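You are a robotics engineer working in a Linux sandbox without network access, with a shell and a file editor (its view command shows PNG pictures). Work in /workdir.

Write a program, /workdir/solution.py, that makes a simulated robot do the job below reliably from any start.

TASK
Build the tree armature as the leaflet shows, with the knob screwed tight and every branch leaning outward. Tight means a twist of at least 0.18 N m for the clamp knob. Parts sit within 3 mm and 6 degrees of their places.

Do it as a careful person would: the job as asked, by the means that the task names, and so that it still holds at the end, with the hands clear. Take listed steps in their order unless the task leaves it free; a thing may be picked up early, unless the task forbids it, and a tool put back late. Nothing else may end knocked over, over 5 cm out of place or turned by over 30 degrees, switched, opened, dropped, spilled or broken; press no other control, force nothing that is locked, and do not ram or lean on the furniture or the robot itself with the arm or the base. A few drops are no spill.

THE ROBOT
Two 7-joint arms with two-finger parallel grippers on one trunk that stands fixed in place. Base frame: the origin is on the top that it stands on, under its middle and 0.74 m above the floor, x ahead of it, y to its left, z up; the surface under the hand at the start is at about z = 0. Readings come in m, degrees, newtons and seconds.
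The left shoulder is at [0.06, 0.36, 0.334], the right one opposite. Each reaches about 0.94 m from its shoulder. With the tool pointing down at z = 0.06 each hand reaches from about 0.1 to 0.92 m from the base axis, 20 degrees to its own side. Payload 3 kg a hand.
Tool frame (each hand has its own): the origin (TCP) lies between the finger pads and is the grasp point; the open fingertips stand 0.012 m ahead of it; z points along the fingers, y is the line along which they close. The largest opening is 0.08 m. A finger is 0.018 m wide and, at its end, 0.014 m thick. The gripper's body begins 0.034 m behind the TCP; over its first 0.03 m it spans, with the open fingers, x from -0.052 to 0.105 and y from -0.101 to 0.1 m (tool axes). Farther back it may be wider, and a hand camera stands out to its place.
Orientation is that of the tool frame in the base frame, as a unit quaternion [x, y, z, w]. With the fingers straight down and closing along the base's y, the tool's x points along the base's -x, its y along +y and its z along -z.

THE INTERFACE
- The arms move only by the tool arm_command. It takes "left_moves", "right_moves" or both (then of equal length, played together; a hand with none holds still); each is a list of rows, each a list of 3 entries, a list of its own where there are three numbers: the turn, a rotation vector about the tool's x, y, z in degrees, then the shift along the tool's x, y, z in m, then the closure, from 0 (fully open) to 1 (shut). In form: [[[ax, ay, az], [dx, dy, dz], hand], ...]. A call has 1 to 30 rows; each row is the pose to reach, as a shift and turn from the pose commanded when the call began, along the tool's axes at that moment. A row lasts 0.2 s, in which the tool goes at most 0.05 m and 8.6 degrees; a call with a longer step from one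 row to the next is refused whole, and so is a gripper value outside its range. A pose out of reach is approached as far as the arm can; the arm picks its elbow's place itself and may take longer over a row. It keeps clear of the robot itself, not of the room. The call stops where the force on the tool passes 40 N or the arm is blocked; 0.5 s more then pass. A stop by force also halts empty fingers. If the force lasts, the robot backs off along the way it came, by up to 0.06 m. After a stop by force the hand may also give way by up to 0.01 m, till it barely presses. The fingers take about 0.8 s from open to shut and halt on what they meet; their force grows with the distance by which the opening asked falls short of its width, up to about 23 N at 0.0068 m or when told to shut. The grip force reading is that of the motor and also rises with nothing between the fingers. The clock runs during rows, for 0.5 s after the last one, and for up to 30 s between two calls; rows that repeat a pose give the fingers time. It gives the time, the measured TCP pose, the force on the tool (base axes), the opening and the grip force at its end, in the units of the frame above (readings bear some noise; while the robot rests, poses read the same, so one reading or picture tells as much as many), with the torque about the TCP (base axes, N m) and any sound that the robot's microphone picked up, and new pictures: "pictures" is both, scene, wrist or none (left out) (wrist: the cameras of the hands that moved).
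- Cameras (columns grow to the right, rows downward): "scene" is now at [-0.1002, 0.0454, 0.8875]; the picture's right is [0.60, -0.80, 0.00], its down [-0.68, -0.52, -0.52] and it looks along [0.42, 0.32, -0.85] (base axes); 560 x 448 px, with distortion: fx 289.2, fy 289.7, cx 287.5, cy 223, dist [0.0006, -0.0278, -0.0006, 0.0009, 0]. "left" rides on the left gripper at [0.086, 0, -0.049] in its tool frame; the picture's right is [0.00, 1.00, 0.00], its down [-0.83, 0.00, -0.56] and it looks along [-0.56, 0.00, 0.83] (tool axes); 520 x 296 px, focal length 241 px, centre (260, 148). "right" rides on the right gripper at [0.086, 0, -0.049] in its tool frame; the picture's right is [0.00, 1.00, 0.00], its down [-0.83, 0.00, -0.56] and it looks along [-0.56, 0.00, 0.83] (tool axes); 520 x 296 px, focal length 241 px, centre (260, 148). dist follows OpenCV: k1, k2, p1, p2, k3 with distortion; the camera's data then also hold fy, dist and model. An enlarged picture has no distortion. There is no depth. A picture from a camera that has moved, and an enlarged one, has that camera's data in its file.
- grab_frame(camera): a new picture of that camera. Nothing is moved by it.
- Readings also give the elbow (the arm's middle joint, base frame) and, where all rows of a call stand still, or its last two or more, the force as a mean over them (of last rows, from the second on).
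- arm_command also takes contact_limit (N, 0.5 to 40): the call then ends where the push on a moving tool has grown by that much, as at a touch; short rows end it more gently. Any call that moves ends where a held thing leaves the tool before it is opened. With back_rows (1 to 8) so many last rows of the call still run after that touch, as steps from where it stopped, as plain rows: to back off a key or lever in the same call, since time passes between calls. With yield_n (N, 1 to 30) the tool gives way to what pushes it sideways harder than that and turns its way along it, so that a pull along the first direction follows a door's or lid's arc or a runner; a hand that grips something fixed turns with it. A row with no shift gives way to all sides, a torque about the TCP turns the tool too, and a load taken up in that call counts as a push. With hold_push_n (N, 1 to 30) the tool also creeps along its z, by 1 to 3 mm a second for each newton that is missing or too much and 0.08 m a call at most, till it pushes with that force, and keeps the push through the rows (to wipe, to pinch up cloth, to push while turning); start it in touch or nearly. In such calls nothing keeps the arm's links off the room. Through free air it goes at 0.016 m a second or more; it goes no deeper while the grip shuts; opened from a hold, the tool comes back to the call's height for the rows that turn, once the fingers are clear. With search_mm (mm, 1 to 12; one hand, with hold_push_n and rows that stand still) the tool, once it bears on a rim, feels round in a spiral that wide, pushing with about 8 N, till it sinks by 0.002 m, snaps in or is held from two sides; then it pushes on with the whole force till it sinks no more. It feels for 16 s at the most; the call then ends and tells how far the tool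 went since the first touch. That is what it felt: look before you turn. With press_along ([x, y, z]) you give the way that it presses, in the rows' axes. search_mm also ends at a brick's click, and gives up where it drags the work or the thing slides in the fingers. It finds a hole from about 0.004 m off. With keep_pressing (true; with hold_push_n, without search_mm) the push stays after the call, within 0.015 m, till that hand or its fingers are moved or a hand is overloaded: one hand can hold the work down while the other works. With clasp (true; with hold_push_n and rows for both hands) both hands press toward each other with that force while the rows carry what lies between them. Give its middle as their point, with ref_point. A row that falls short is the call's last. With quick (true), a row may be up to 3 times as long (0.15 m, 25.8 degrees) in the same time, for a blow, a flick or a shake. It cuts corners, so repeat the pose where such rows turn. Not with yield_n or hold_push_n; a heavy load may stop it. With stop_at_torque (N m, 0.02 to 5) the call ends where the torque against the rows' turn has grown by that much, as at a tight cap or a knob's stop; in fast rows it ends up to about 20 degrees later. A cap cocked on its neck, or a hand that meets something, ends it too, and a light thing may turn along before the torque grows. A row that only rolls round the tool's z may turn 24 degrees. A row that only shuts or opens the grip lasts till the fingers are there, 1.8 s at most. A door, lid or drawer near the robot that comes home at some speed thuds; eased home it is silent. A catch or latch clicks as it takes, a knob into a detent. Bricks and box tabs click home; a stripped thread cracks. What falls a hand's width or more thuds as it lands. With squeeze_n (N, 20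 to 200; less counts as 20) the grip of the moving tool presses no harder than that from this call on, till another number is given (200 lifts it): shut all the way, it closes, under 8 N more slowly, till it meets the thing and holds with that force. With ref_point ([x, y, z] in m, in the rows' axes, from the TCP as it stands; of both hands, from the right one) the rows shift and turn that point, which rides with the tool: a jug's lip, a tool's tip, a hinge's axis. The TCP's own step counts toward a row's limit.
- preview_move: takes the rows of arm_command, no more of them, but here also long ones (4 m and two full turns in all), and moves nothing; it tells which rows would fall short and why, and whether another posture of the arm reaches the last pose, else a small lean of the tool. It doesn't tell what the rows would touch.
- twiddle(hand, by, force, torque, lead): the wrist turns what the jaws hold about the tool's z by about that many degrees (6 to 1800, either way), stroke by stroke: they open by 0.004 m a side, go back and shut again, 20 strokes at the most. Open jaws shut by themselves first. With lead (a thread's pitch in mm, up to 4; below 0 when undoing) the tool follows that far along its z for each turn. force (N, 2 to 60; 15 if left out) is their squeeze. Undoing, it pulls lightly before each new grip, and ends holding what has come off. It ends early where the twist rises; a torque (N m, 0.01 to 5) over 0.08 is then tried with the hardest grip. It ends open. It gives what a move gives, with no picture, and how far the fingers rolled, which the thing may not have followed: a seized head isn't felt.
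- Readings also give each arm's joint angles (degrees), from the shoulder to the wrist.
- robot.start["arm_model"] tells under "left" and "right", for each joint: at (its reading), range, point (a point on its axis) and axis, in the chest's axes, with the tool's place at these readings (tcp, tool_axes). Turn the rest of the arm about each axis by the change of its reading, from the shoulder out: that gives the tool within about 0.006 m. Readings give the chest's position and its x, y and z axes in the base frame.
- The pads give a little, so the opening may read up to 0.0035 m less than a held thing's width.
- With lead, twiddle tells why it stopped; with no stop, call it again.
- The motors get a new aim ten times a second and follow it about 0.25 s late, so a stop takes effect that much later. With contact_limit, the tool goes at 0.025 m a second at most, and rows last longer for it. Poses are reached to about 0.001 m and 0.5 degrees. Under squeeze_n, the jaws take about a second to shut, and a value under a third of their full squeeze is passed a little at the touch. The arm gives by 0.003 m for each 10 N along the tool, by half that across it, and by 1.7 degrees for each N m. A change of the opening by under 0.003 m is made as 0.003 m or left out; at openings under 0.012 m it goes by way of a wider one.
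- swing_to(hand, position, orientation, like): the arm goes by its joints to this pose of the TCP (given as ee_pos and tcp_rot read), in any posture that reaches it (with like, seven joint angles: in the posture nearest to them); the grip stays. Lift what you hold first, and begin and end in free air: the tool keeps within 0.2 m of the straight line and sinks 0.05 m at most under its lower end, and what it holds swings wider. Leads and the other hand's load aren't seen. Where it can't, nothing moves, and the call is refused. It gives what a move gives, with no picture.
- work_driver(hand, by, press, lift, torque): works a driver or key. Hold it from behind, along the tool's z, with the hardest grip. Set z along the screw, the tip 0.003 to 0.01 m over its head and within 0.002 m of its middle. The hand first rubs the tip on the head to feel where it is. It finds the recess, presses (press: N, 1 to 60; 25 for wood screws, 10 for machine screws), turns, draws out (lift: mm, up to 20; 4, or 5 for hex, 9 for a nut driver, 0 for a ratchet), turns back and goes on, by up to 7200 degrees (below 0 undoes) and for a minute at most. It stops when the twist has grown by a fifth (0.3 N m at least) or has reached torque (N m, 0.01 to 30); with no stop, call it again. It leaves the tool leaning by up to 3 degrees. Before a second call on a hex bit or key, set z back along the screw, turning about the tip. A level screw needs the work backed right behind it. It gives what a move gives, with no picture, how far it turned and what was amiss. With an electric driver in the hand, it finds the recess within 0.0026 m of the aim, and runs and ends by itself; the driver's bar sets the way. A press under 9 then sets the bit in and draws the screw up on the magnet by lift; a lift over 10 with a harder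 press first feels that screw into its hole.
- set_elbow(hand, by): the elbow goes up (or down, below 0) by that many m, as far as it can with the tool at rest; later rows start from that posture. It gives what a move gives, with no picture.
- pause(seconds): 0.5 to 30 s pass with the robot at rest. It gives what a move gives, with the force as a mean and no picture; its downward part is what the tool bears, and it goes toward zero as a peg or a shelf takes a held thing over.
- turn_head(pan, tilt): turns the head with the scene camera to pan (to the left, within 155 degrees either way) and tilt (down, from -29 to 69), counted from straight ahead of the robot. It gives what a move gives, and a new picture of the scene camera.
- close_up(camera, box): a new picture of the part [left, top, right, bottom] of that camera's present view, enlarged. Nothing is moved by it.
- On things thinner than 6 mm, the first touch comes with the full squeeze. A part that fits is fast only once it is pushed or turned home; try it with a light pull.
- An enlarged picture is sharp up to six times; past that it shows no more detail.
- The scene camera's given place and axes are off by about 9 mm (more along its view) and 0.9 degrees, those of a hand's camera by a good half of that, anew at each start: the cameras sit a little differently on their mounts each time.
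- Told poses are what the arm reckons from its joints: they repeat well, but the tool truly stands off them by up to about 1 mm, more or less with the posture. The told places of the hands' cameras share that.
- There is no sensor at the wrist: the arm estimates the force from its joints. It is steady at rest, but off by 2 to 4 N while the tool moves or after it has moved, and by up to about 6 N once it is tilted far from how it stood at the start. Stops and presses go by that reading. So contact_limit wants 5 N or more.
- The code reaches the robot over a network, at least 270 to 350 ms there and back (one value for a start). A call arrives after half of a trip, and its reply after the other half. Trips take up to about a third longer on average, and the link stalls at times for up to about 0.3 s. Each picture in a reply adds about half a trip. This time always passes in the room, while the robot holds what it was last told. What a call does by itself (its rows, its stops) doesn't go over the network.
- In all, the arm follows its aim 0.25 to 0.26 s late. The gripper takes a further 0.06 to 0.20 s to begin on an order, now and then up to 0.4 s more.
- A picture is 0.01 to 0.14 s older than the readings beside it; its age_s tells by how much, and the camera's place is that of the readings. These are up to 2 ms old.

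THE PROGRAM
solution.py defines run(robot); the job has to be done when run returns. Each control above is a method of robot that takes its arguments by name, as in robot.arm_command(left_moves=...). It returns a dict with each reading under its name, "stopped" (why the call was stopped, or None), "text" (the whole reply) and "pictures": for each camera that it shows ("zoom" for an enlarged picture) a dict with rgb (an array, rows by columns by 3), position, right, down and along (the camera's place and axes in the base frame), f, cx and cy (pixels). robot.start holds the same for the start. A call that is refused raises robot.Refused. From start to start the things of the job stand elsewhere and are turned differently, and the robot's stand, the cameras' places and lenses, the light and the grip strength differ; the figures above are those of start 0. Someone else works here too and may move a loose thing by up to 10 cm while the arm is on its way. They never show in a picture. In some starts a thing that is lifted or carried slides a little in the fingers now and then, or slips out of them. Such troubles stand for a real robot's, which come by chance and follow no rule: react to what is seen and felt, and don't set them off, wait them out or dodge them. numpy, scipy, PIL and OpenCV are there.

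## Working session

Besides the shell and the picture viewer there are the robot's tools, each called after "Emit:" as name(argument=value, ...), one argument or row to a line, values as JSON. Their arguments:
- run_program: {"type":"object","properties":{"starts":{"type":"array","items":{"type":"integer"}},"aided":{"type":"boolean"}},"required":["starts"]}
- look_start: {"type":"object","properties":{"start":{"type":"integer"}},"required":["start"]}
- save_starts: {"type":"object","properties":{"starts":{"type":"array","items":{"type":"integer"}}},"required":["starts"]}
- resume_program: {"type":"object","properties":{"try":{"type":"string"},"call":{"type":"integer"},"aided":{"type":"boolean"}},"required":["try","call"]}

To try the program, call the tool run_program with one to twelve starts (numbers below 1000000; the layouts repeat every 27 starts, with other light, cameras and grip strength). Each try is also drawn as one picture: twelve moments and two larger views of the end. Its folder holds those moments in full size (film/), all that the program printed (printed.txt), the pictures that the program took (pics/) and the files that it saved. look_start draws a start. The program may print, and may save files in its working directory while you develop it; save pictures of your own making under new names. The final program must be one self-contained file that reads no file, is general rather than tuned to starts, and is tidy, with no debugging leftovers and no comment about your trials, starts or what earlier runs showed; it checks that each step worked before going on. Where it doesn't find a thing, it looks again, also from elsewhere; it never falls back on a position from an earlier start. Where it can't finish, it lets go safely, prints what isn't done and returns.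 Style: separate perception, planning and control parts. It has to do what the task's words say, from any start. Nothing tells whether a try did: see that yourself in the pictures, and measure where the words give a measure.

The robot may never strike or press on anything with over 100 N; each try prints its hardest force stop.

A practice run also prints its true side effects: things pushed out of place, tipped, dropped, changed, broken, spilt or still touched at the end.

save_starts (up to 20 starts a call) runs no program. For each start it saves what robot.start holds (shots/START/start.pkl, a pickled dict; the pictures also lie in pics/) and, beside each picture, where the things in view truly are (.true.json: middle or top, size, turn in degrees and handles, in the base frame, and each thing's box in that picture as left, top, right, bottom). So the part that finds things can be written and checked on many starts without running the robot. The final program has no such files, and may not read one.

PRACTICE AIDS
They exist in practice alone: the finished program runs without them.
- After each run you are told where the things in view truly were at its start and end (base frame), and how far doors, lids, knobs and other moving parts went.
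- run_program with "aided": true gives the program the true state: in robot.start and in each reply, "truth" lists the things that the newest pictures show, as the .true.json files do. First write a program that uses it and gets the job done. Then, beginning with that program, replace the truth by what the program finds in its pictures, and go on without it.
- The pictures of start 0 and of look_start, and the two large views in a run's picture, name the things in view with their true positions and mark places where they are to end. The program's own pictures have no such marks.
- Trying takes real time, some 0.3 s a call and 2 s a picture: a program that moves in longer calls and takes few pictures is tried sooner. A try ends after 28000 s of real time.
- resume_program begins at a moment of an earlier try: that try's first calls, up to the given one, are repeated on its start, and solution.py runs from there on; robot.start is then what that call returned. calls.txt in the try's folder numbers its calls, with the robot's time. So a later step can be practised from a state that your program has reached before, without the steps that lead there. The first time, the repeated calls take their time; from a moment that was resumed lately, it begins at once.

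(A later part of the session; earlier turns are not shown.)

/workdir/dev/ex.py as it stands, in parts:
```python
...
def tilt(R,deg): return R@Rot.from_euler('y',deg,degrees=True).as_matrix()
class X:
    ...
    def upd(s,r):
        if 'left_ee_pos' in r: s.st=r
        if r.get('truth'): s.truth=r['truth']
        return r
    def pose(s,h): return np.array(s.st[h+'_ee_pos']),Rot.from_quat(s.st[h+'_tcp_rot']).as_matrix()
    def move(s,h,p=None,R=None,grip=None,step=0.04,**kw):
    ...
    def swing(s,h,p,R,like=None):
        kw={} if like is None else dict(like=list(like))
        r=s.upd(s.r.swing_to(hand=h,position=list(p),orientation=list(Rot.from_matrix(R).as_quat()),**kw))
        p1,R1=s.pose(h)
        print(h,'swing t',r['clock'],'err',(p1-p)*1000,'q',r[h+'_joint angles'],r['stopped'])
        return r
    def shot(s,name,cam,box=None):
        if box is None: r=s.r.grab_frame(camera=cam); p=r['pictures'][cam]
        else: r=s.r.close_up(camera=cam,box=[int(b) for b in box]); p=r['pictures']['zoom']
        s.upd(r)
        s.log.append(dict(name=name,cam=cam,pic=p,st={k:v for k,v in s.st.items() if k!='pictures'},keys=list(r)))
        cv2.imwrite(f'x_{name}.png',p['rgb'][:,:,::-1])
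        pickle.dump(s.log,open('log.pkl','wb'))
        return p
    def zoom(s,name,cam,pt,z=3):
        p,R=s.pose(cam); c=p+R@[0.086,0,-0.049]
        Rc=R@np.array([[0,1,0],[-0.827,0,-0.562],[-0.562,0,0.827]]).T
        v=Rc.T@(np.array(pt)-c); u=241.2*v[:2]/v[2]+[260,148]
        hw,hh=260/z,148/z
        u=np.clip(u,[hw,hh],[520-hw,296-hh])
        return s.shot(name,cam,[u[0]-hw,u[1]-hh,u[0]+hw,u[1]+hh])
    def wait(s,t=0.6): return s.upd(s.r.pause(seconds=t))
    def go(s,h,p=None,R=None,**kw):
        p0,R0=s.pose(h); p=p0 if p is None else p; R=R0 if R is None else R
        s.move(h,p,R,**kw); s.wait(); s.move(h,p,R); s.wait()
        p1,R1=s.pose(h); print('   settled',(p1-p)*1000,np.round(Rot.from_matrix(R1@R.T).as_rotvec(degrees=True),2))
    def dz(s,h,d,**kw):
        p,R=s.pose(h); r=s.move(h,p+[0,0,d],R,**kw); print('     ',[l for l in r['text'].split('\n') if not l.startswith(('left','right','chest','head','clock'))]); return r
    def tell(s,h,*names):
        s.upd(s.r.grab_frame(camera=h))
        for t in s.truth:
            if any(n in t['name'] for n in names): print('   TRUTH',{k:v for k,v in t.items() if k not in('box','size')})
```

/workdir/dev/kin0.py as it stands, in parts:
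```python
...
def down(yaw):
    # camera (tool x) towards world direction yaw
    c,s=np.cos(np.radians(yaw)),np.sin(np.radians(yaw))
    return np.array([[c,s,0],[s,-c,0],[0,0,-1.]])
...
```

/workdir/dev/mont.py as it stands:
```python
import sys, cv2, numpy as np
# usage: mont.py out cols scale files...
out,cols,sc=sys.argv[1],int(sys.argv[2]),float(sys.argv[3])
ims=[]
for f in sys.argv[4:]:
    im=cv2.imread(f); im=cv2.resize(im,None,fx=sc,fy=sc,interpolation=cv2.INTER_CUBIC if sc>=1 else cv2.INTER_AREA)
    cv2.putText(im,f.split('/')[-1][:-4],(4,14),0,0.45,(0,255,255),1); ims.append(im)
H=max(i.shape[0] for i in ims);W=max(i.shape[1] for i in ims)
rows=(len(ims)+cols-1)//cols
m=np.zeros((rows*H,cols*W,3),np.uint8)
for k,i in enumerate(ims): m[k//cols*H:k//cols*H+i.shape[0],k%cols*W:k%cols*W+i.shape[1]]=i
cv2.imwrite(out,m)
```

View /workdir/tmp/a.png

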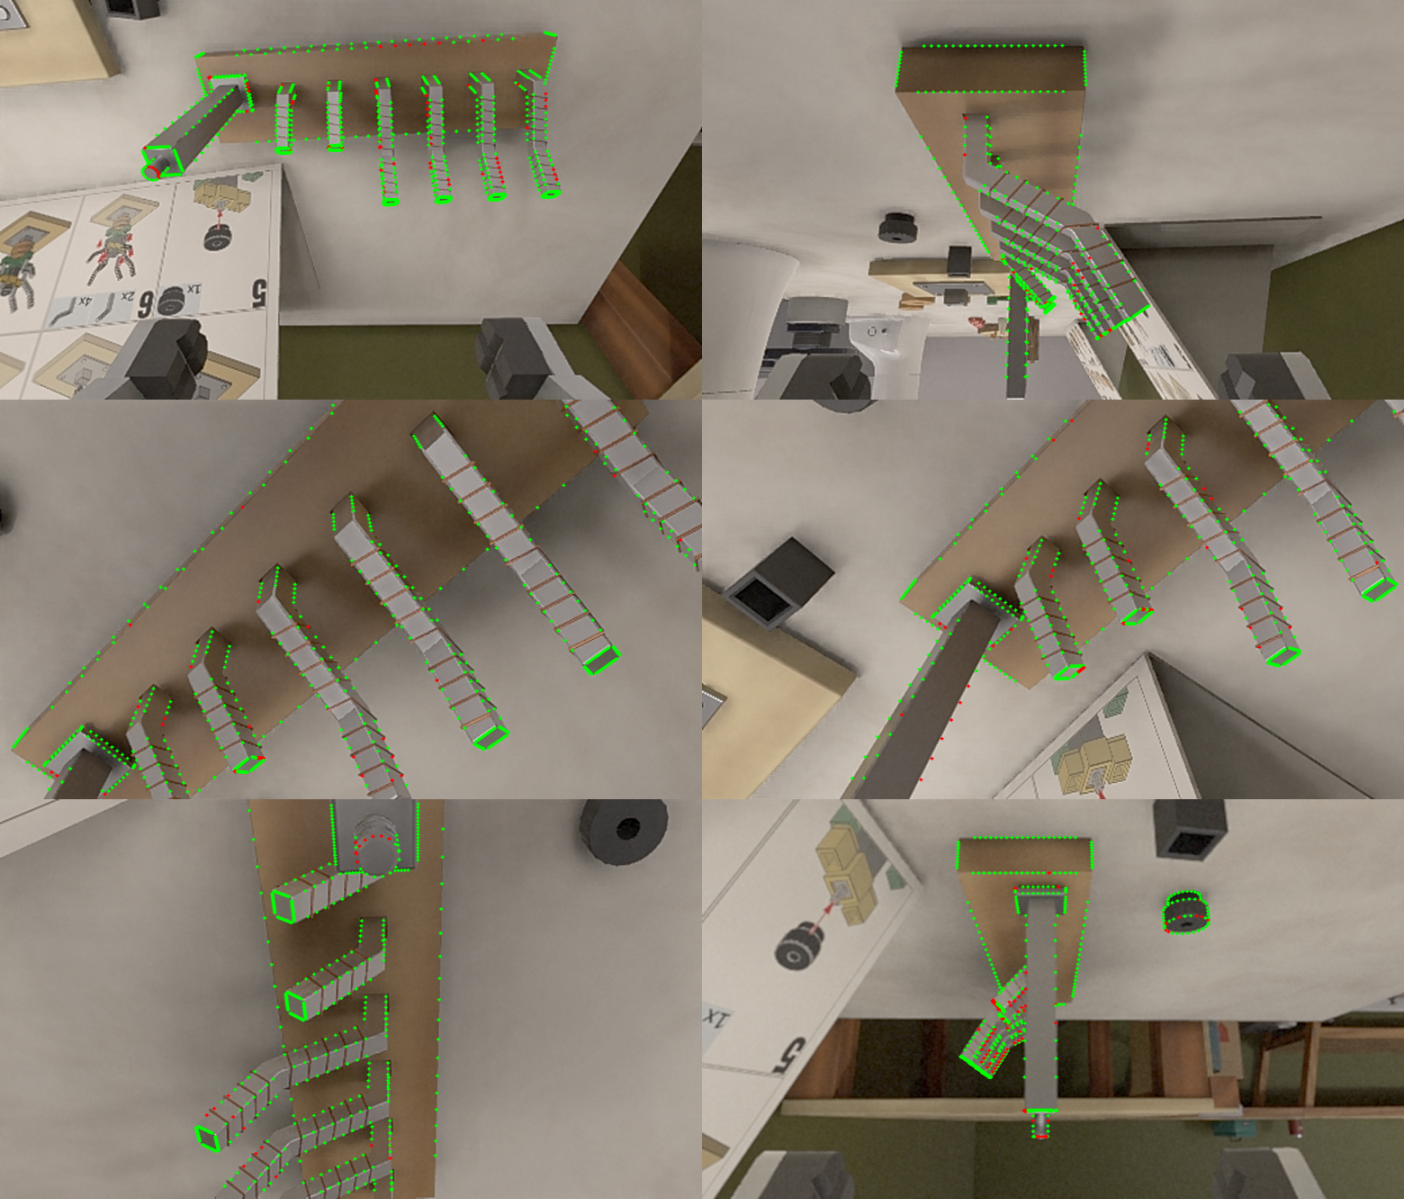

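```bash
cd /workdir; tail -4 runs/008_start10/calls.txt; cat > solution.py <<'EOF'
import sys; sys.path.insert(0,'/workdir/dev')
from ex import *
def u(a): return np.array([np.cos(np.radians(a)),np.sin(np.radians(a)),0])
def run(robot):
    x=X(robot); t0=time.time()
    B=np.array([0.369,0.259,0]); by=-95
    x.dz('left',0.07)
    def take(c,off,name):
        stem=np.array([c[0],c[1],0.005])-off*u(-8)
        R=tilt(down(-8),-3)
        g=stem+R@[0.012,0,-0.050]
        x.move('left',[0.42,0.5,0.26],grip=0.72)
        x.move('left',g+[0,0,0.15],R)
        x.go('left',g+[0,0,0.07],R); x.shot(name+'a','left')
        x.go('left',g,R); x.shot(name+'b','left')
        x.move('left',grip=1); x.wait(); x.shot(name+'c','left'); x.dz('left',0.04); x.dz('left',0.14)
    x.swing('left',[0.42,0.5,0.27],down(90),like=[-20,-25,0,150,0,50,-110])
    x.swing('left',[0.42,0.5,0.27],down(0),like=[-20,-25,0,150,0,50,-200])
    take((0.422,0.649),0.0317,'L')
    s=B+0.043*u(by+90); R=down(by+90)
    x.move('left',s+[0.012,0,0.25],R)
    x.go('left',s+[0,0,0.125]+R@[0.012,0,-0.050],R); x.shot('Ld','left'); x.zoom('Le','left',s+[0,0,0.12],3)
    x.go('right',[0.43,0.13,0.21],tilt(down(-90),-45)); x.shot('Lside','right'); x.zoom('Lsidez','right',s+[0.02,0,0.165],1.7)
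    x.move('right',[0.40,-0.05,0.25],down(-90))
    x.dz('left',-0.03,contact_limit=5); x.wait(); x.shot('Lf','left')
    x.move('left',grip=0.72); x.dz('left',0.08); x.wait(); x.shot('Lg','left'); x.tell('left','long')
    x.move('left',[0.42,0.55,0.28])
    print(time.time()-t0)
    x.move('right',[0.49,0.20,0.25],down(-90),grip=1)
    x.move('right',[0.485,0.20,0.02],down(-90))
    for i in range(4):
        p,R=x.pose('right'); r=x.move('right',p+[-0.025,0.01,0],contact_limit=30); x.tell('right','board')
    x.move('right',p+[0.01,0,0]); x.move('right',[0.45,0.05,0.05]); x.dz('right',0.2)
    print(time.time()-t0)
EOF
```

```text
202 401.1 s grab_frame
203 439.9 s twiddle
204 440.2 s grab_frame
205 440.7 s grab_frame
```

Emit:
resume_program(
  try="008_start10",
  call=203,
  aided=true,
)

```text
start 10: the program ran to its end; ended at 519 s after 56 calls; force stops 1, the hardest at 45 N; side effects: none; picture: runs/009_start10/film.png
truly, at the start (base frame, m): armature board middle [0.369, 0.259, 0.023], turned -93.0 degrees; square post middle [0.359, 0.42, 0.082], turned -98.0 degrees; large cork ring middle [0.185, 0.06, 0.008], turned -71.0 degrees; medium cork ring middle [0.246, -0.022, 0.008], turned -91.0 degrees; small cork ring middle [0.188, 0.141, 0.008], turned -100.0 degrees; four-way hub middle [0.396, 0.095, 0.01], turned -97.0 degrees; spacer middle [0.282, 0.448, 0.015], turned -60.0 degrees; two-way hub middle [0.4, -0.03, 0.01], turned -70.0 degrees; long branch middle [0.422, 0.649, 0.055], turned -8.0 degrees; long branch middle [0.417, 0.612, 0.055], turned -8.0 degrees; long branch middle [0.412, 0.574, 0.055], turned -8.0 degrees; long branch middle [0.406, 0.536, 0.055], turned -8.0 degrees; short branch middle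 [0.384, 0.501, 0.043], turned -8.0 degrees; short branch middle [0.379, 0.463, 0.043], turned -8.0 degrees; clamp knob middle [0.272, 0.5, 0.01], turned 174.0 degrees; armature leaflet middle [0.602, 0.243, 0.133], turned -85.0 degrees
truly, at the end (base frame, m): armature board middle [0.374, 0.247, 0.023], turned -102.0 degrees; large cork ring middle [0.375, 0.246, 0.057], turned -102.0 degrees; medium cork ring middle [0.376, 0.246, 0.073], turned -102.0 degrees; small cork ring middle [0.377, 0.246, 0.089], turned -102.0 degrees; four-way hub middle [0.378, 0.246, 0.107], turned -102.0 degrees; spacer middle [0.379, 0.245, 0.132], turned -102.0 degrees; two-way hub middle [0.38, 0.246, 0.157], turned -103.0 degrees; long branch middle [0.452, 0.231, 0.147], turned -12.0 degrees; long branch middle [0.417, 0.612, 0.055], turned -8.0 degrees; long branch middle [0.411, 0.574, 0.055], turned -8.0 degrees; long branch middle [0.406, 0.536, 0.055], turned -8.0 degrees; short branch middle [0.384, 0.501, 0.043], turned -8.0 degrees; short branch middle [0.379, 0.463, 0.043], turned -8.0 degrees; clamp knob middle [0.381, 0.245, 0.177], turned 155.0 degrees; branch holder middle [0.383, 0.533, 0.011], turned -98.0 degrees; armature leaflet middle [0.602, 0.243, 0.133], turned -85.0 degrees
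.574, 0.055], 'yaw': -8.0, 'tilt': 3, 'foot_top_z': [0.002, 0.108]}
   TRUTH {'name': 'long branch', 'centre': [0.406, 0.536, 0.055], 'yaw': -8.0, 'tilt': 3, 'foot_top_z': [0.002, 0.108]}
left t 498.5 at [0.4203 0.5495 0.2804] err [ 0.3 -0.5  0.4] [0. 0. 0.] q [32.1, -37.7, -57.3, 146.3, -35.6, 61.8, -185.2] F [0.2, -1.9, 1.3] w 0.0225 None
148.85820627212524
right t 501.4 at [0.4906 0.1995 0.251 ] err [ 0.6 -0.5  1. ] [ 0.08 -0.24  0.16] q [73.4, 35.0, -27.1, 84.4, 16.7, 64.5, -46.8] F [-0.5, 0.2, 2.2] w 0.0 None
right t 503.2 at [0.4977 0.2019 0.1405] err [ 12.7   1.9 120.5] [ 2.59 -0.32 -0.97] q [70.8, 42.8, -23.5, 88.4, 22.1, 50.9, -49.5] F [0.3, 0.8, 1.5] w 0.0006 stopped in row 5 (right hand): the force on the tool passed its limit at 45 N (the readings are from after the stop); the commanded pose is now the measured one
right t 505.1 at [0.4742 0.2116 0.1432] err [ 1.5 -0.3  2.7] [-0.16 -0.16 -0.25] q [73.1, 41.4, -23.3, 90.4, 21.2, 50.1, -47.0] F [3.6, -1.5, 0.8] w 0.0 None
   TRUTH {'name': 'armature board', 'centre': [0.369, 0.259, 0.023], 'yaw': -93.0, 'tilt': 0, 'foot_top_z': [0.0, 0.045]}
right t 507.4 at [0.4506 0.2209 0.1441] err [ 1.4 -0.7  0.9] [ 0.33  0.49 -0.23] q [74.8, 40.2, -22.7, 92.2, 21.0, 49.5, -44.8] F [6.7, -1.2, 3.7] w 0.0 None
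   TRUTH {'name': 'armature board', 'centre': [0.366, 0.259, 0.03], 'yaw': -93.0, 'tilt': 6, 'foot_top_z': [-0.001, 0.061]}
right t 509.7 at [0.4245 0.2311 0.1432] err [-1.1  0.2 -0.9] [-0.24 -0.09  0.65] q [76.9, 39.2, -22.2, 93.8, 20.0, 48.7, -42.9] F [3.7, -2.9, 3.2] w 0.0 None
   TRUTH {'name': 'armature board', 'centre': [0.362, 0.259, 0.038], 'yaw': -93.0, 'tilt': 12, 'foot_top_z': [-0.002, 0.078]}
right t 512.0 at [0.3998 0.2408 0.1456] err [ 0.3 -0.3  2.4] [0.33 0.63 0.58] q [79.5, 38.4, -22.7, 94.9, 21.2, 48.6, -42.1] F [4.2, -7.2, 8.3] w 0.0 None
   TRUTH {'name': 'armature board', 'centre': [0.356, 0.259, 0.047], 'yaw': -94.0, 'tilt': 20, 'foot_top_z': [-0.003, 0.097]}
right t 513.5 at [0.4335 0.231  0.1403] err [-1.  -0.1 -2.9] [-0.49 -0.46 -0.9 ] q [76.4, 40.5, -22.6, 92.1, 20.8, 49.5, -43.5] F [3.4, 0.6, 1.1] w 0.0 None
right t 515.6 at [0.4509 0.0503 0.0504] err [0.9 0.3 0.4] [ 0.07 -0.73  0.15] q [69.4, 32.9, -21.1, 122.8, 28.2, 26.5, -62.7] F [0.3, -0.7, 2.4] w 0.0 None
right t 518.4 at [0.4513 0.0516 0.249 ] err [ 0.4  1.3 -1.4] [-0.08 -0.08 -0.  ] q [75.6, 9.1, -30.0, 122.0, 7.5, 48.3, -48.0] F [0.1, -1.4, 2.0] w 0.0 None
      ['stops so far: 1, the hardest at 45 N']
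261.940238237381
```

```bash
cd /workdir; grep -n " 498.5 s" runs/009_start10/calls.txt; grep -v "^right_\|^chest\|^head\|\[\]" runs/009_start10/printed.txt | cut -c1-200 | head -32 | tail -30; cd runs/009_start10;  python3 ../../dev/mont.py /workdir/tmp/a.png 3 1.0 x_La.png x_Lb.png x_Lc.png x_Ld.png x_Le.png x_Lside.png x_Lsidez.png x_Lf.png x_Lg.png; cd /workdir; cat > solution.py <<'EOF'
import sys; sys.path.insert(0,'/workdir/dev')
from ex import *
def run(robot):
    x=X(robot); t0=time.time()
    x.move('right',[0.245,0.10,0.22],down(-90),grip=0.3)
    x.move('right',[0.245,0.24,0.22],down(180))
    x.move('right',[0.255,0.259,0.02],down(177),contact_limit=10,step=0.05)
    for i in range(2):
        p,R=x.pose('right'); r=x.move('right',p+[0.02,0,0],contact_limit=30); x.tell('right','board')
    x.move('right',p+[-0.01,0,0]); x.dz('right',0.25)
    x.move('right',[0.40,-0.10,0.27])
    x.swing('left',[0.385,0.45,0.25],down(87),like=[-20,-25,0,150,0,50,-110])
    x.move('left',[0.385,0.375,0.02],down(87),grip=0.3,contact_limit=10,step=0.05)
    for i in range(3):
        p,R=x.pose('left'); r=x.move('left',p+[0,-0.04,0],contact_limit=30); x.tell('left','board')
    x.move('left',p+[0,0.01,0]); x.dz('left',0.25)
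    print(time.time()-t0)
EOF
```

```text
246:246 498.5 s arm_command
left swing t 447.1 err [ 0.2 -0.1 -0.2] q [-17.9, -23.6, -3.4, 153.0, -1.6, 50.6, -200.1] None
left t 448.6 at [0.4198 0.4995 0.2606] err [-0.2 -0.5  0.6] [-0.    0.    0.11] q [-17.8, -22.8, -3.6, 153.8, -1.7, 48.9, -199.9] F [0.4, -0.2, 0.6] w 0.0227 None
left t 450.5 at [0.4056 0.6523 0.2038] err [ 0.5332  0.9202 -0.5034] [ 0.14  0.09 -0.15] q [37.7, -16.3, -78.0, 142.6, -25.8, 46.1, -208.8] F [-0.7, -2.4, 1.3] w 0.0227 None
left t 451.7 at [0.4047 0.6511 0.1244] err [-0.3668 -0.2798  0.0966] [ 0.15  0.21 -0.15] q [66.6, -23.5, -110.4, 142.9, -42.1, 38.3, -197.5] F [-0.1, 0.4, 0.0] w 0.0227 None
left t 454.1 at [0.4049 0.6513 0.1245] err [-0.1668 -0.0798  0.1966] [-0.21 -0.23  0.44] q [65.3, -25.1, -109.3, 142.7, -43.4, 39.1, -196.3] F [0.9, -1.2, -0.2] w 0.0227 None
   settled [-0.2668 -0.0798  0.1966] [-0.33 -0.22  0.44]
left t 457.2 at [0.4053 0.651  0.054 ] err [ 0.2332 -0.3798 -0.3034] [ 0.14  0.09 -0.04] q [80.7, -33.5, -127.7, 139.5, -57.8, 34.5, -186.7] F [0.9, -1.4, 1.5] w 0.0227 None
left t 459.6 at [0.4046 0.6514 0.0541] err [-0.4668  0.0202 -0.2034] [ 0.14  0.09 -0.04] q [80.5, -33.5, -127.6, 139.6, -57.9, 34.5, -186.8] F [-0.5, -0.8, 1.0] w 0.0227 None
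   settled [-0.4668  0.0202 -0.2034] [ 0.14  0.09 -0.04]
left t 462.9 at [0.4055 0.6518 0.0541] err [0.9 0.4 0. ] [0. 0. 0.] q [80.6, -33.6, -127.6, 139.4, -57.9, 34.6, -186.8] F [0.1, -1.5, 0.9] w 0.0095 None
left t 465.7 at [0.4051 0.6514 0.0942] err [-0.4 -0.3  0.1] [0. 0. 0.] q [72.7, -28.6, -118.0, 141.5, -50.2, 37.2, -192.0] F [-0.7, -0.1, -0.6] w 0.0095 None
left t 467.3 at [0.4049 0.6515 0.2352] err [-0.2  0.1  1. ] [-0.46  0.03 -0.1 ] q [38.7, -31.1, -76.6, 139.8, -38.8, 57.8, -199.1] F [-1.2, 0.4, -1.6] w 0.0095 None
left t 470.1 at [0.4243 0.2556 0.2477] err [ 0.4636  0.3477 -2.3   ] [ 0.23  0.1  -0.16] q [52.1, -27.7, -37.3, 154.9, -21.8, 49.9, -152.5] F [-0.9, -0.1, 0.8] w 0.0095 None
left t 471.4 at [0.4244 0.255  0.1746] err [ 0.6093  0.7936 -0.4   ] [-0.01 -0.34  0.3 ] q [55.2, -15.8, -42.5, 159.0, -19.4, 34.0, -154.8] F [0.5, -0.9, 1.5] w 0.0095 None
left t 473.7 at [0.4237 0.2537 0.1755] err [-0.0907 -0.5064  0.5   ] [-0.22  0.24 -0.16] q [55.6, -16.0, -42.7, 158.8, -18.8, 34.7, -155.6] F [-0.5, -2.2, 0.2] w 0.0095 None
   settled [ 0.0093 -0.4064  0.5   ] [-0.22  0.24 -0.16]
right t 478.8 at [0.4306 0.129  0.2105] err [ 0.6 -1.   0.5] [-0.1  -0.03  0.07] q [81.1, 16.2, -31.2, 125.4, 90.1, 32.9, -114.1] F [-1.3, -3.5, 1.4] w 0.0441 None
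right t 481.2 at [0.4299 0.1302 0.2103] err [-0.1  0.2  0.3] [-0.1  -0.03  0.07] q [81.2, 16.3, -31.2, 125.3, 90.1, 32.8, -114.1] F [-0.4, -3.6, 1.4] w 0.0441 None
   settled [0.  0.1 0.3] [-0.1  -0.03  0.07]
right t 486.3 at [ 0.3993 -0.0494  0.2493] err [-0.7  0.6 -0.7] [ 0.    0.   -0.32] q [78.2, -10.3, -35.6, 141.4, -8.2, 47.2, -41.1] F [2.0, 0.0, -0.1] w 0.0441 None
left t 488.5 at [0.4236 0.2536 0.1493] err [-0.2 -0.4  4. ] [-0.   -0.   -0.11] q [58.0, -10.4, -44.8, 159.6, -14.8, 28.8, -158.6] F [-0.6, 0.3, 0.6] w 0.0095 stopped in row 1 (left hand): the force o
      ["stopped in row 1 (left hand): the force on the tool changed by as much as was asked; the commanded pose now lies on the row's line, as far along as the tool got"]
left t 491.6 at [0.4238 0.2537 0.1493] err [0. 0. 0.] [0. 0. 0.] q [58.0, -10.4, -44.8, 159.6, -14.8, 28.8, -158.5] F [-0.6, 0.2, 0.4] w 0.0225 None
left t 493.0 at [0.4234 0.2536 0.2298] err [-0.4 -0.1  0.5] [-0.01 -0.11 -0.11] q [52.3, -25.2, -38.1, 156.2, -21.1, 46.2, -153.3] F [0.9, 0.3, 0.0] w 0.0225 None
   TRUTH {'name': 'long branch', 'centre': [0.445, 0.252, 0.148], 'yaw': -5.0, 'tilt': 4, 'foot_top_z': [0.095, 0.202]}
   TRUTH {'name': 'long branch', 'centre': [0.417, 0.612, 0.055], 'yaw': -8.0, 'tilt': 3, 'foot_top_z': [0.002, 0.108]}
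   TRUTH {'name': 'long branch', 'centre': [0.411, 0.574, 0.055], 'yaw': -8.0, 'tilt': 3, 'foot_top_z': [0.002, 0.108]}
   TRUTH {'name': 'long branch', 'centre': [0.406, 0.536, 0.055], 'yaw': -8.0, 'tilt': 3, 'foot_top_z': [0.002, 0.108]}
left t 498.5 at [0.4203 0.5495 0.2804] err [ 0.3 -0.5  0.4] [0. 0. 0.] q [32.1, -37.7, -57.3, 146.3, -35.6, 61.8, -185.2] F [0.2, -1.9, 1.3] w 0.0225 None
148.85820627212524
```

View /workdir/tmp/a.png

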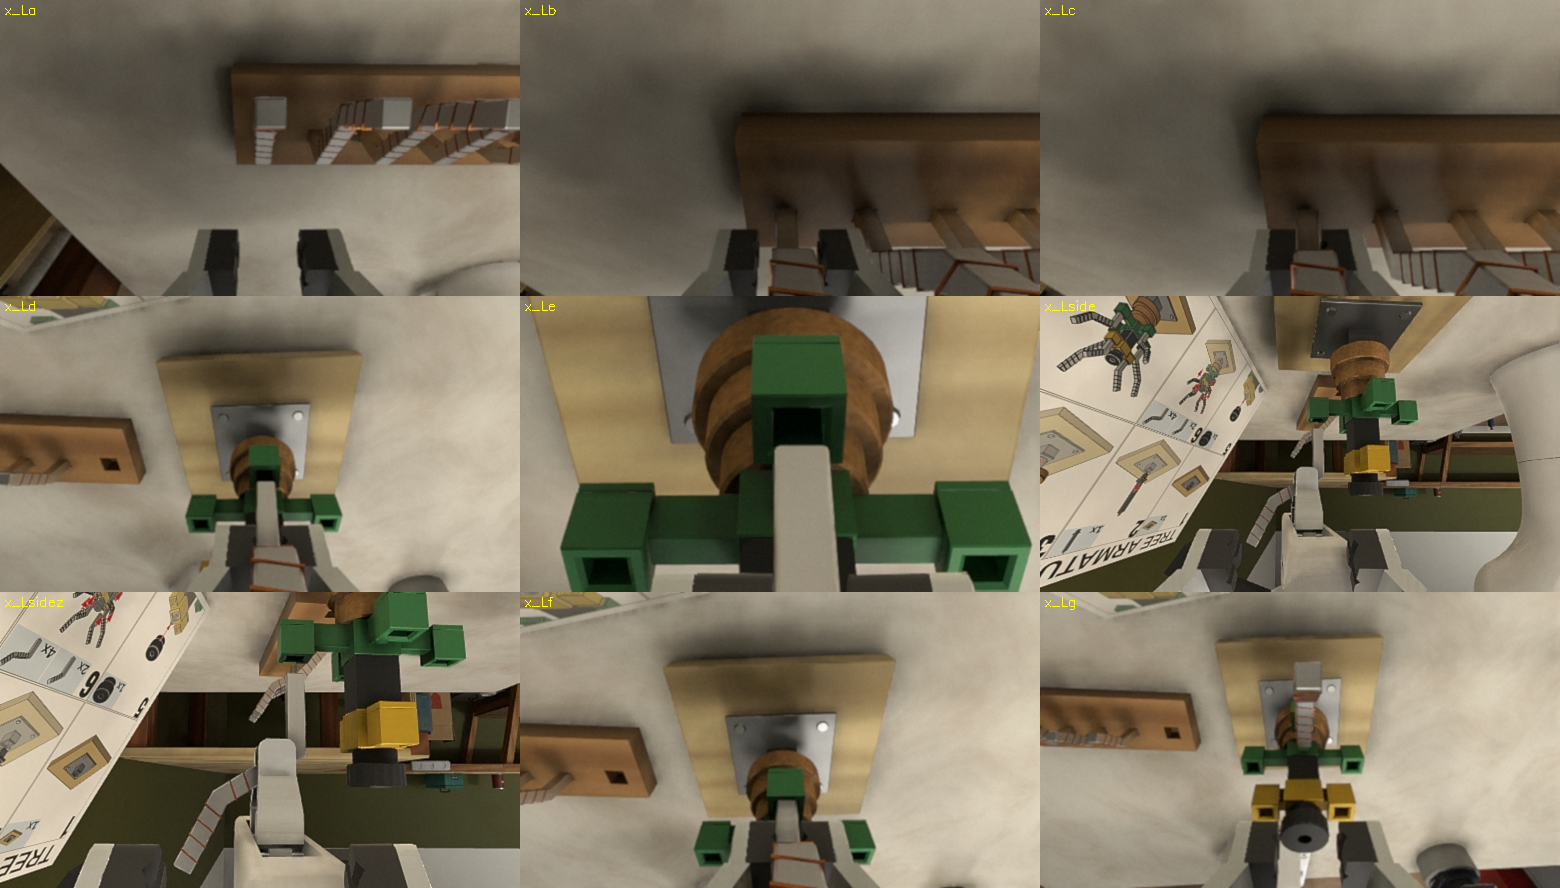

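Emit:
resume_program(
  try="009_start10",
  call=246,
  aided=true,
)

```text
start 10: the program ran to its end; ended at 551 s after 20 calls; force stops 0; side effects: none; picture: runs/010_start10/film.png
truly, at the start (base frame, m): armature board middle [0.369, 0.259, 0.023], turned -93.0 degrees; square post middle [0.359, 0.42, 0.082], turned -98.0 degrees; large cork ring middle [0.185, 0.06, 0.008], turned -71.0 degrees; medium cork ring middle [0.246, -0.022, 0.008], turned -91.0 degrees; small cork ring middle [0.188, 0.141, 0.008], turned -100.0 degrees; four-way hub middle [0.396, 0.095, 0.01], turned -97.0 degrees; spacer middle [0.282, 0.448, 0.015], turned -60.0 degrees; two-way hub middle [0.4, -0.03, 0.01], turned -70.0 degrees; long branch middle [0.422, 0.649, 0.055], turned -8.0 degrees; long branch middle [0.417, 0.612, 0.055], turned -8.0 degrees; long branch middle [0.412, 0.574, 0.055], turned -8.0 degrees; long branch middle [0.406, 0.536, 0.055], turned -8.0 degrees; short branch middle [0.384, 0.501, 0.043], turned -8.0 degrees; short branch middle [0.379, 0.463, 0.043], turned -8.0 degrees; clamp knob middle [0.272, 0.5, 0.01], turned 174.0 degrees; armature leaflet middle [0.602, 0.243, 0.133], turned -85.0 degrees
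truly, at the end (base frame, m): armature board middle [0.392, 0.161, 0.023], turned -97.0 degrees; large cork ring middle [0.393, 0.16, 0.057], turned -97.0 degrees; medium cork ring middle [0.394, 0.16, 0.073], turned -97.0 degrees; small cork ring middle [0.394, 0.161, 0.089], turned -97.0 degrees; four-way hub middle [0.395, 0.16, 0.107], turned -96.0 degrees; spacer middle [0.397, 0.16, 0.132], turned -97.0 degrees; two-way hub middle [0.398, 0.16, 0.157], turned -97.0 degrees; long branch middle [0.47, 0.149, 0.147], turned -7.0 degrees; long branch middle [0.423, 0.53, 0.055], turned -10.0 degrees; long branch middle [0.416, 0.492, 0.055], turned -10.0 degrees; long branch middle [0.41, 0.455, 0.055], turned -10.0 degrees; short branch middle [0.386, 0.422, 0.043], turned -10.0 degrees; short branch middle [0.38, 0.385, 0.043], turned -10.0 degrees; clamp knob middle [0.398, 0.16, 0.177], turned 161.0 degrees; short log middle [0.38, -0.245, 0.025], turned -100.0 degrees; armature leaflet middle [0.602, 0.243, 0.133], turned -85.0 degrees
.8, -0.9, 1.8] w 0.0563 None
   TRUTH {'name': 'armature board', 'centre': [0.371, 0.259, 0.023], 'yaw': -93.0, 'tilt': 0, 'foot_top_z': [0.0, 0.045]}
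right t 517.7 at [0.2928 0.261  0.0201] err [ 0.7  0.5 -0.2] [0.   0.11 0.11] q [87.2, 48.6, -18.9, 97.9, 22.2, 36.8, 59.3] F [-6.1, -0.8, 4.4] w 0.0563 None
   TRUTH {'name': 'armature board', 'centre': [0.391, 0.259, 0.023], 'yaw': -94.0, 'tilt': 0, 'foot_top_z': [0.0, 0.045]}
right t 519.2 at [0.2649 0.2598 0.0204] err [ 2.8 -0.7  0.1] [ 0.14  0.8  -0.23] q [88.9, 47.0, -18.1, 100.5, 22.5, 35.9, 60.9] F [0.3, -0.6, -0.1] w 0.0563 None
right t 521.4 at [0.2643 0.2598 0.2708] err [-0.6  0.   0.4] [0.01 0.23 0.11] q [94.2, 23.1, -25.7, 99.0, 11.3, 60.4, 67.7] F [0.8, -1.2, 0.9] w 0.0563 None
      []
right t 524.2 at [ 0.3999 -0.1013  0.2694] err [-0.1 -1.3 -0.6] [ 0.23 -0.01 -0.  ] q [80.2, -21.6, -42.5, 145.7, -18.1, 51.8, 54.0] F [-0.5, 0.1, 1.8] w 0.0563 None
left swing t 527.8 err [ 0.6 -0.1  0.2] q [-11.5, -31.4, -4.2, 162.3, -2.9, 49.1, -106.1] None
left t 538.4 at [0.3853 0.3783 0.0267] err [0.3 3.3 6.7] [0.08 0.08 0.08] q [-2.5, 14.7, -0.6, 166.0, -0.1, -0.5, -95.9] F [0.1, -1.0, 0.9] w 0.0565 stopped in row 5 (left hand): the force on the tool changed by as much as was asked; the commanded pose now lies on the row's line, as far along as the tool got
left t 540.8 at [0.3854 0.3401 0.0298] err [0.1 1.8 3.1] [-0.25 -0.24  0.16] q [2.7, 14.0, 1.0, 166.3, 1.7, -0.5, -90.7] F [-0.7, 8.8, 9.4] w 0.0565 None
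   TRUTH {'name': 'armature board', 'centre': [0.392, 0.241, 0.023], 'yaw': -95.0, 'tilt': 0, 'foot_top_z': [0.0, 0.045]}
left t 543.6 at [0.3854 0.3002 0.0298] err [0.  0.1 0. ] [0. 0. 0.] q [10.6, 14.2, 0.6, 165.5, 3.4, 0.1, -84.9] F [-0.1, 9.1, 10.1] w 0.0565 None
   TRUTH {'name': 'armature board', 'centre': [0.392, 0.2, 0.023], 'yaw': -96.0, 'tilt': 0, 'foot_top_z': [0.0, 0.045]}
left t 546.5 at [0.3852 0.2604 0.0302] err [-0.2  0.2  0.4] [-0.08  0.08 -0.  ] q [18.1, 14.7, 0.1, 163.9, 4.7, 1.2, -79.2] F [-0.7, 11.0, 11.6] w 0.0565 None
   TRUTH {'name': 'armature board', 'centre': [0.392, 0.161, 0.023], 'yaw': -97.0, 'tilt': 0, 'foot_top_z': [0.0, 0.045]}
left t 548.1 at [0.3845 0.3071 0.0268] err [-0.9 -3.1 -3. ] [ 0.   -0.   -0.32] q [8.8, 14.9, 0.7, 165.6, 1.7, -0.5, -85.3] F [-1.1, -2.7, 0.6] w 0.0565 None
left t 550.5 at [0.3836 0.3063 0.2765] err [-0.9 -0.8 -0.3] [ 0.16 -0.    0.  ] q [13.3, -36.6, -4.1, 161.7, -2.9, 54.8, -81.5] F [0.5, -2.1, 0.9] w 0.0565 None
      []
195.25254321098328
```

```bash
cd /workdir; grep -v "^right_\|^chest\|^head\|\[\]" runs/010_start10/printed.txt | sed 's/ err .* q / q /' | cut -c1-200 | head -32
```

```text
right t 501.2 at [0.2456 0.099  0.22  ] q [87.9, 0.2, -19.9, 136.5, 0.0, 43.3, -22.2] F [-0.7, -2.6, 1.9] w 0.0563 None
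right t 504.4 at [0.2455 0.2401 0.22  ] q [95.6, 22.5, -24.8, 107.4, 11.7, 52.8, 65.3] F [0.3, -0.4, -0.7] w 0.0563 None
right t 514.0 at [0.2551 0.2607 0.0204] q [90.5, 46.8, -18.7, 101.1, 23.0, 35.6, 61.7] F [-0.3, -0.1, 0.0] w 0.0563 None
right t 515.7 at [0.2721 0.2605 0.0203] q [89.3, 47.5, -19.1, 99.9, 22.4, 35.8, 60.9] F [-5.8, -0.9, 1.8] w 0.0563 None
   TRUTH {'name': 'armature board', 'centre': [0.371, 0.259, 0.023], 'yaw': -93.0, 'tilt': 0, 'foot_top_z': [0.0, 0.045]}
right t 517.7 at [0.2928 0.261  0.0201] q [87.2, 48.6, -18.9, 97.9, 22.2, 36.8, 59.3] F [-6.1, -0.8, 4.4] w 0.0563 None
   TRUTH {'name': 'armature board', 'centre': [0.391, 0.259, 0.023], 'yaw': -94.0, 'tilt': 0, 'foot_top_z': [0.0, 0.045]}
right t 519.2 at [0.2649 0.2598 0.0204] q [88.9, 47.0, -18.1, 100.5, 22.5, 35.9, 60.9] F [0.3, -0.6, -0.1] w 0.0563 None
right t 521.4 at [0.2643 0.2598 0.2708] q [94.2, 23.1, -25.7, 99.0, 11.3, 60.4, 67.7] F [0.8, -1.2, 0.9] w 0.0563 None
right t 524.2 at [ 0.3999 -0.1013  0.2694] q [80.2, -21.6, -42.5, 145.7, -18.1, 51.8, 54.0] F [-0.5, 0.1, 1.8] w 0.0563 None
left swing t 527.8 q [-11.5, -31.4, -4.2, 162.3, -2.9, 49.1, -106.1] None
left t 538.4 at [0.3853 0.3783 0.0267] q [-2.5, 14.7, -0.6, 166.0, -0.1, -0.5, -95.9] F [0.1, -1.0, 0.9] w 0.0565 stopped in row 5 (left hand): the force on the tool changed by as much as was asked; t
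left t 540.8 at [0.3854 0.3401 0.0298] q [2.7, 14.0, 1.0, 166.3, 1.7, -0.5, -90.7] F [-0.7, 8.8, 9.4] w 0.0565 None
   TRUTH {'name': 'armature board', 'centre': [0.392, 0.241, 0.023], 'yaw': -95.0, 'tilt': 0, 'foot_top_z': [0.0, 0.045]}
left t 543.6 at [0.3854 0.3002 0.0298] q [10.6, 14.2, 0.6, 165.5, 3.4, 0.1, -84.9] F [-0.1, 9.1, 10.1] w 0.0565 None
   TRUTH {'name': 'armature board', 'centre': [0.392, 0.2, 0.023], 'yaw': -96.0, 'tilt': 0, 'foot_top_z': [0.0, 0.045]}
left t 546.5 at [0.3852 0.2604 0.0302] q [18.1, 14.7, 0.1, 163.9, 4.7, 1.2, -79.2] F [-0.7, 11.0, 11.6] w 0.0565 None
   TRUTH {'name': 'armature board', 'centre': [0.392, 0.161, 0.023], 'yaw': -97.0, 'tilt': 0, 'foot_top_z': [0.0, 0.045]}
left t 548.1 at [0.3845 0.3071 0.0268] q [8.8, 14.9, 0.7, 165.6, 1.7, -0.5, -85.3] F [-1.1, -2.7, 0.6] w 0.0565 None
left t 550.5 at [0.3836 0.3063 0.2765] q [13.3, -36.6, -4.1, 161.7, -2.9, 54.8, -81.5] F [0.5, -2.1, 0.9] w 0.0565 None
195.25254321098328
```

```bash
cd /workdir; cat > solution.py <<'EOF'
import sys; sys.path.insert(0,'/workdir/dev')
from ex import *
import builtins
def run(robot):
    x=X(robot); t0=time.time(); out=[]
    import ex; ex.print=lambda *a,**k:None
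    def T(n): return [t for t in x.truth if t['name']==n][0]
    def both(l,r,Rl,Rr,gl,gr,**kw):
        rows={}; D={}
        for h,p,R in(('left',l,Rl),('right',r,Rr)):
            p0,R0=x.pose(h); D[h]=(R0.T@(np.array(p)-p0),Rot.from_matrix(R0.T@R).as_rotvec(degrees=True))
        n=int(max(1,*[np.ceil(np.linalg.norm(d)/0.04) for d,w in D.values()],*[np.ceil(np.linalg.norm(w)/8) for d,w in D.values()]))
        for h,g in(('left',gl),('right',gr)): rows[h+'_moves']=[[list(D[h][1]*(i+1)/n),list(D[h][0]*(i+1)/n),g] for i in range(n)]
        r=x.upd(robot.arm_command(**rows,**kw))
        if r['stopped'] or 'sound' in r['text'] or 'heard' in r['text']: print('  STOP',r['clock'],[l for l in r['text'].split('\n') if not l.startswith(('left','right','chest','head','clock'))])
        return r
    def spots():
        a,b=T('square post'),T('two-way hub')
        return np.array(a['centre'][:2]),np.array(b['centre'][:2]),down(a['yaw']-90),down(b['yaw'])
    a,b,Rl,Rr=spots(); first={(t['name']):t['centre'] for t in x.truth if 'branch' not in t['name'] or 'holder' in t['name']}
    both([*a,0.24],[b[0]-0.03,b[1],0.2],Rl,Rr,0.4,0.3,pictures='scene')
    a,b,Rl,Rr=spots()
    both([*a,0.19],[*b,0.06],Rl,Rr,0.4,0.3,pictures='scene')
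    a,b,Rl,Rr=spots()
    both([*a,0.13],[*b,0.016],Rl,Rr,0.4,0.3)
    r=both([*a,0.13],[*b,0.016],Rl,Rr,1,1); print('w',r['left_grip_width'],r['right_grip_width'],r['left_gripper_force'],r['right_gripper_force'])
    for i in range(8):
        d=np.array([0,0.08*(i%2)]) 
        r=both([*(a+[-0.0,0]+d*0.5),0.27],[*(b+d-[0.02,0]),0.12],Rl,Rr,1,1,pictures='scene' if i in(0,1,3,5,7) else 'none')
        if i in(0,1,3,5,7):
            s=''
            for h,n in(('left','square post'),('right','two-way hub')):
                p,R=x.pose(h); s+=f" {h} {(R.T@(np.array(T(n)['centre'])-p)*1000).round()} tilt {T(n)['tilt']} w {r[h+'_grip_width']}"
            print(r['clock'],s)
    for t in x.truth:
        if t['name'] in first and t['name'] not in('square post','two-way hub') and np.abs(np.array(t['centre'])-first[t['name']]).max()>0.003: print('MOVED',t['name'],first[t['name']],t['centre'])
    print('post',first['square post'],a,'hub',first['two-way hub'],b,'wall',t0%10000,time.time()-t0)
EOF
```

```text
(no output)
```

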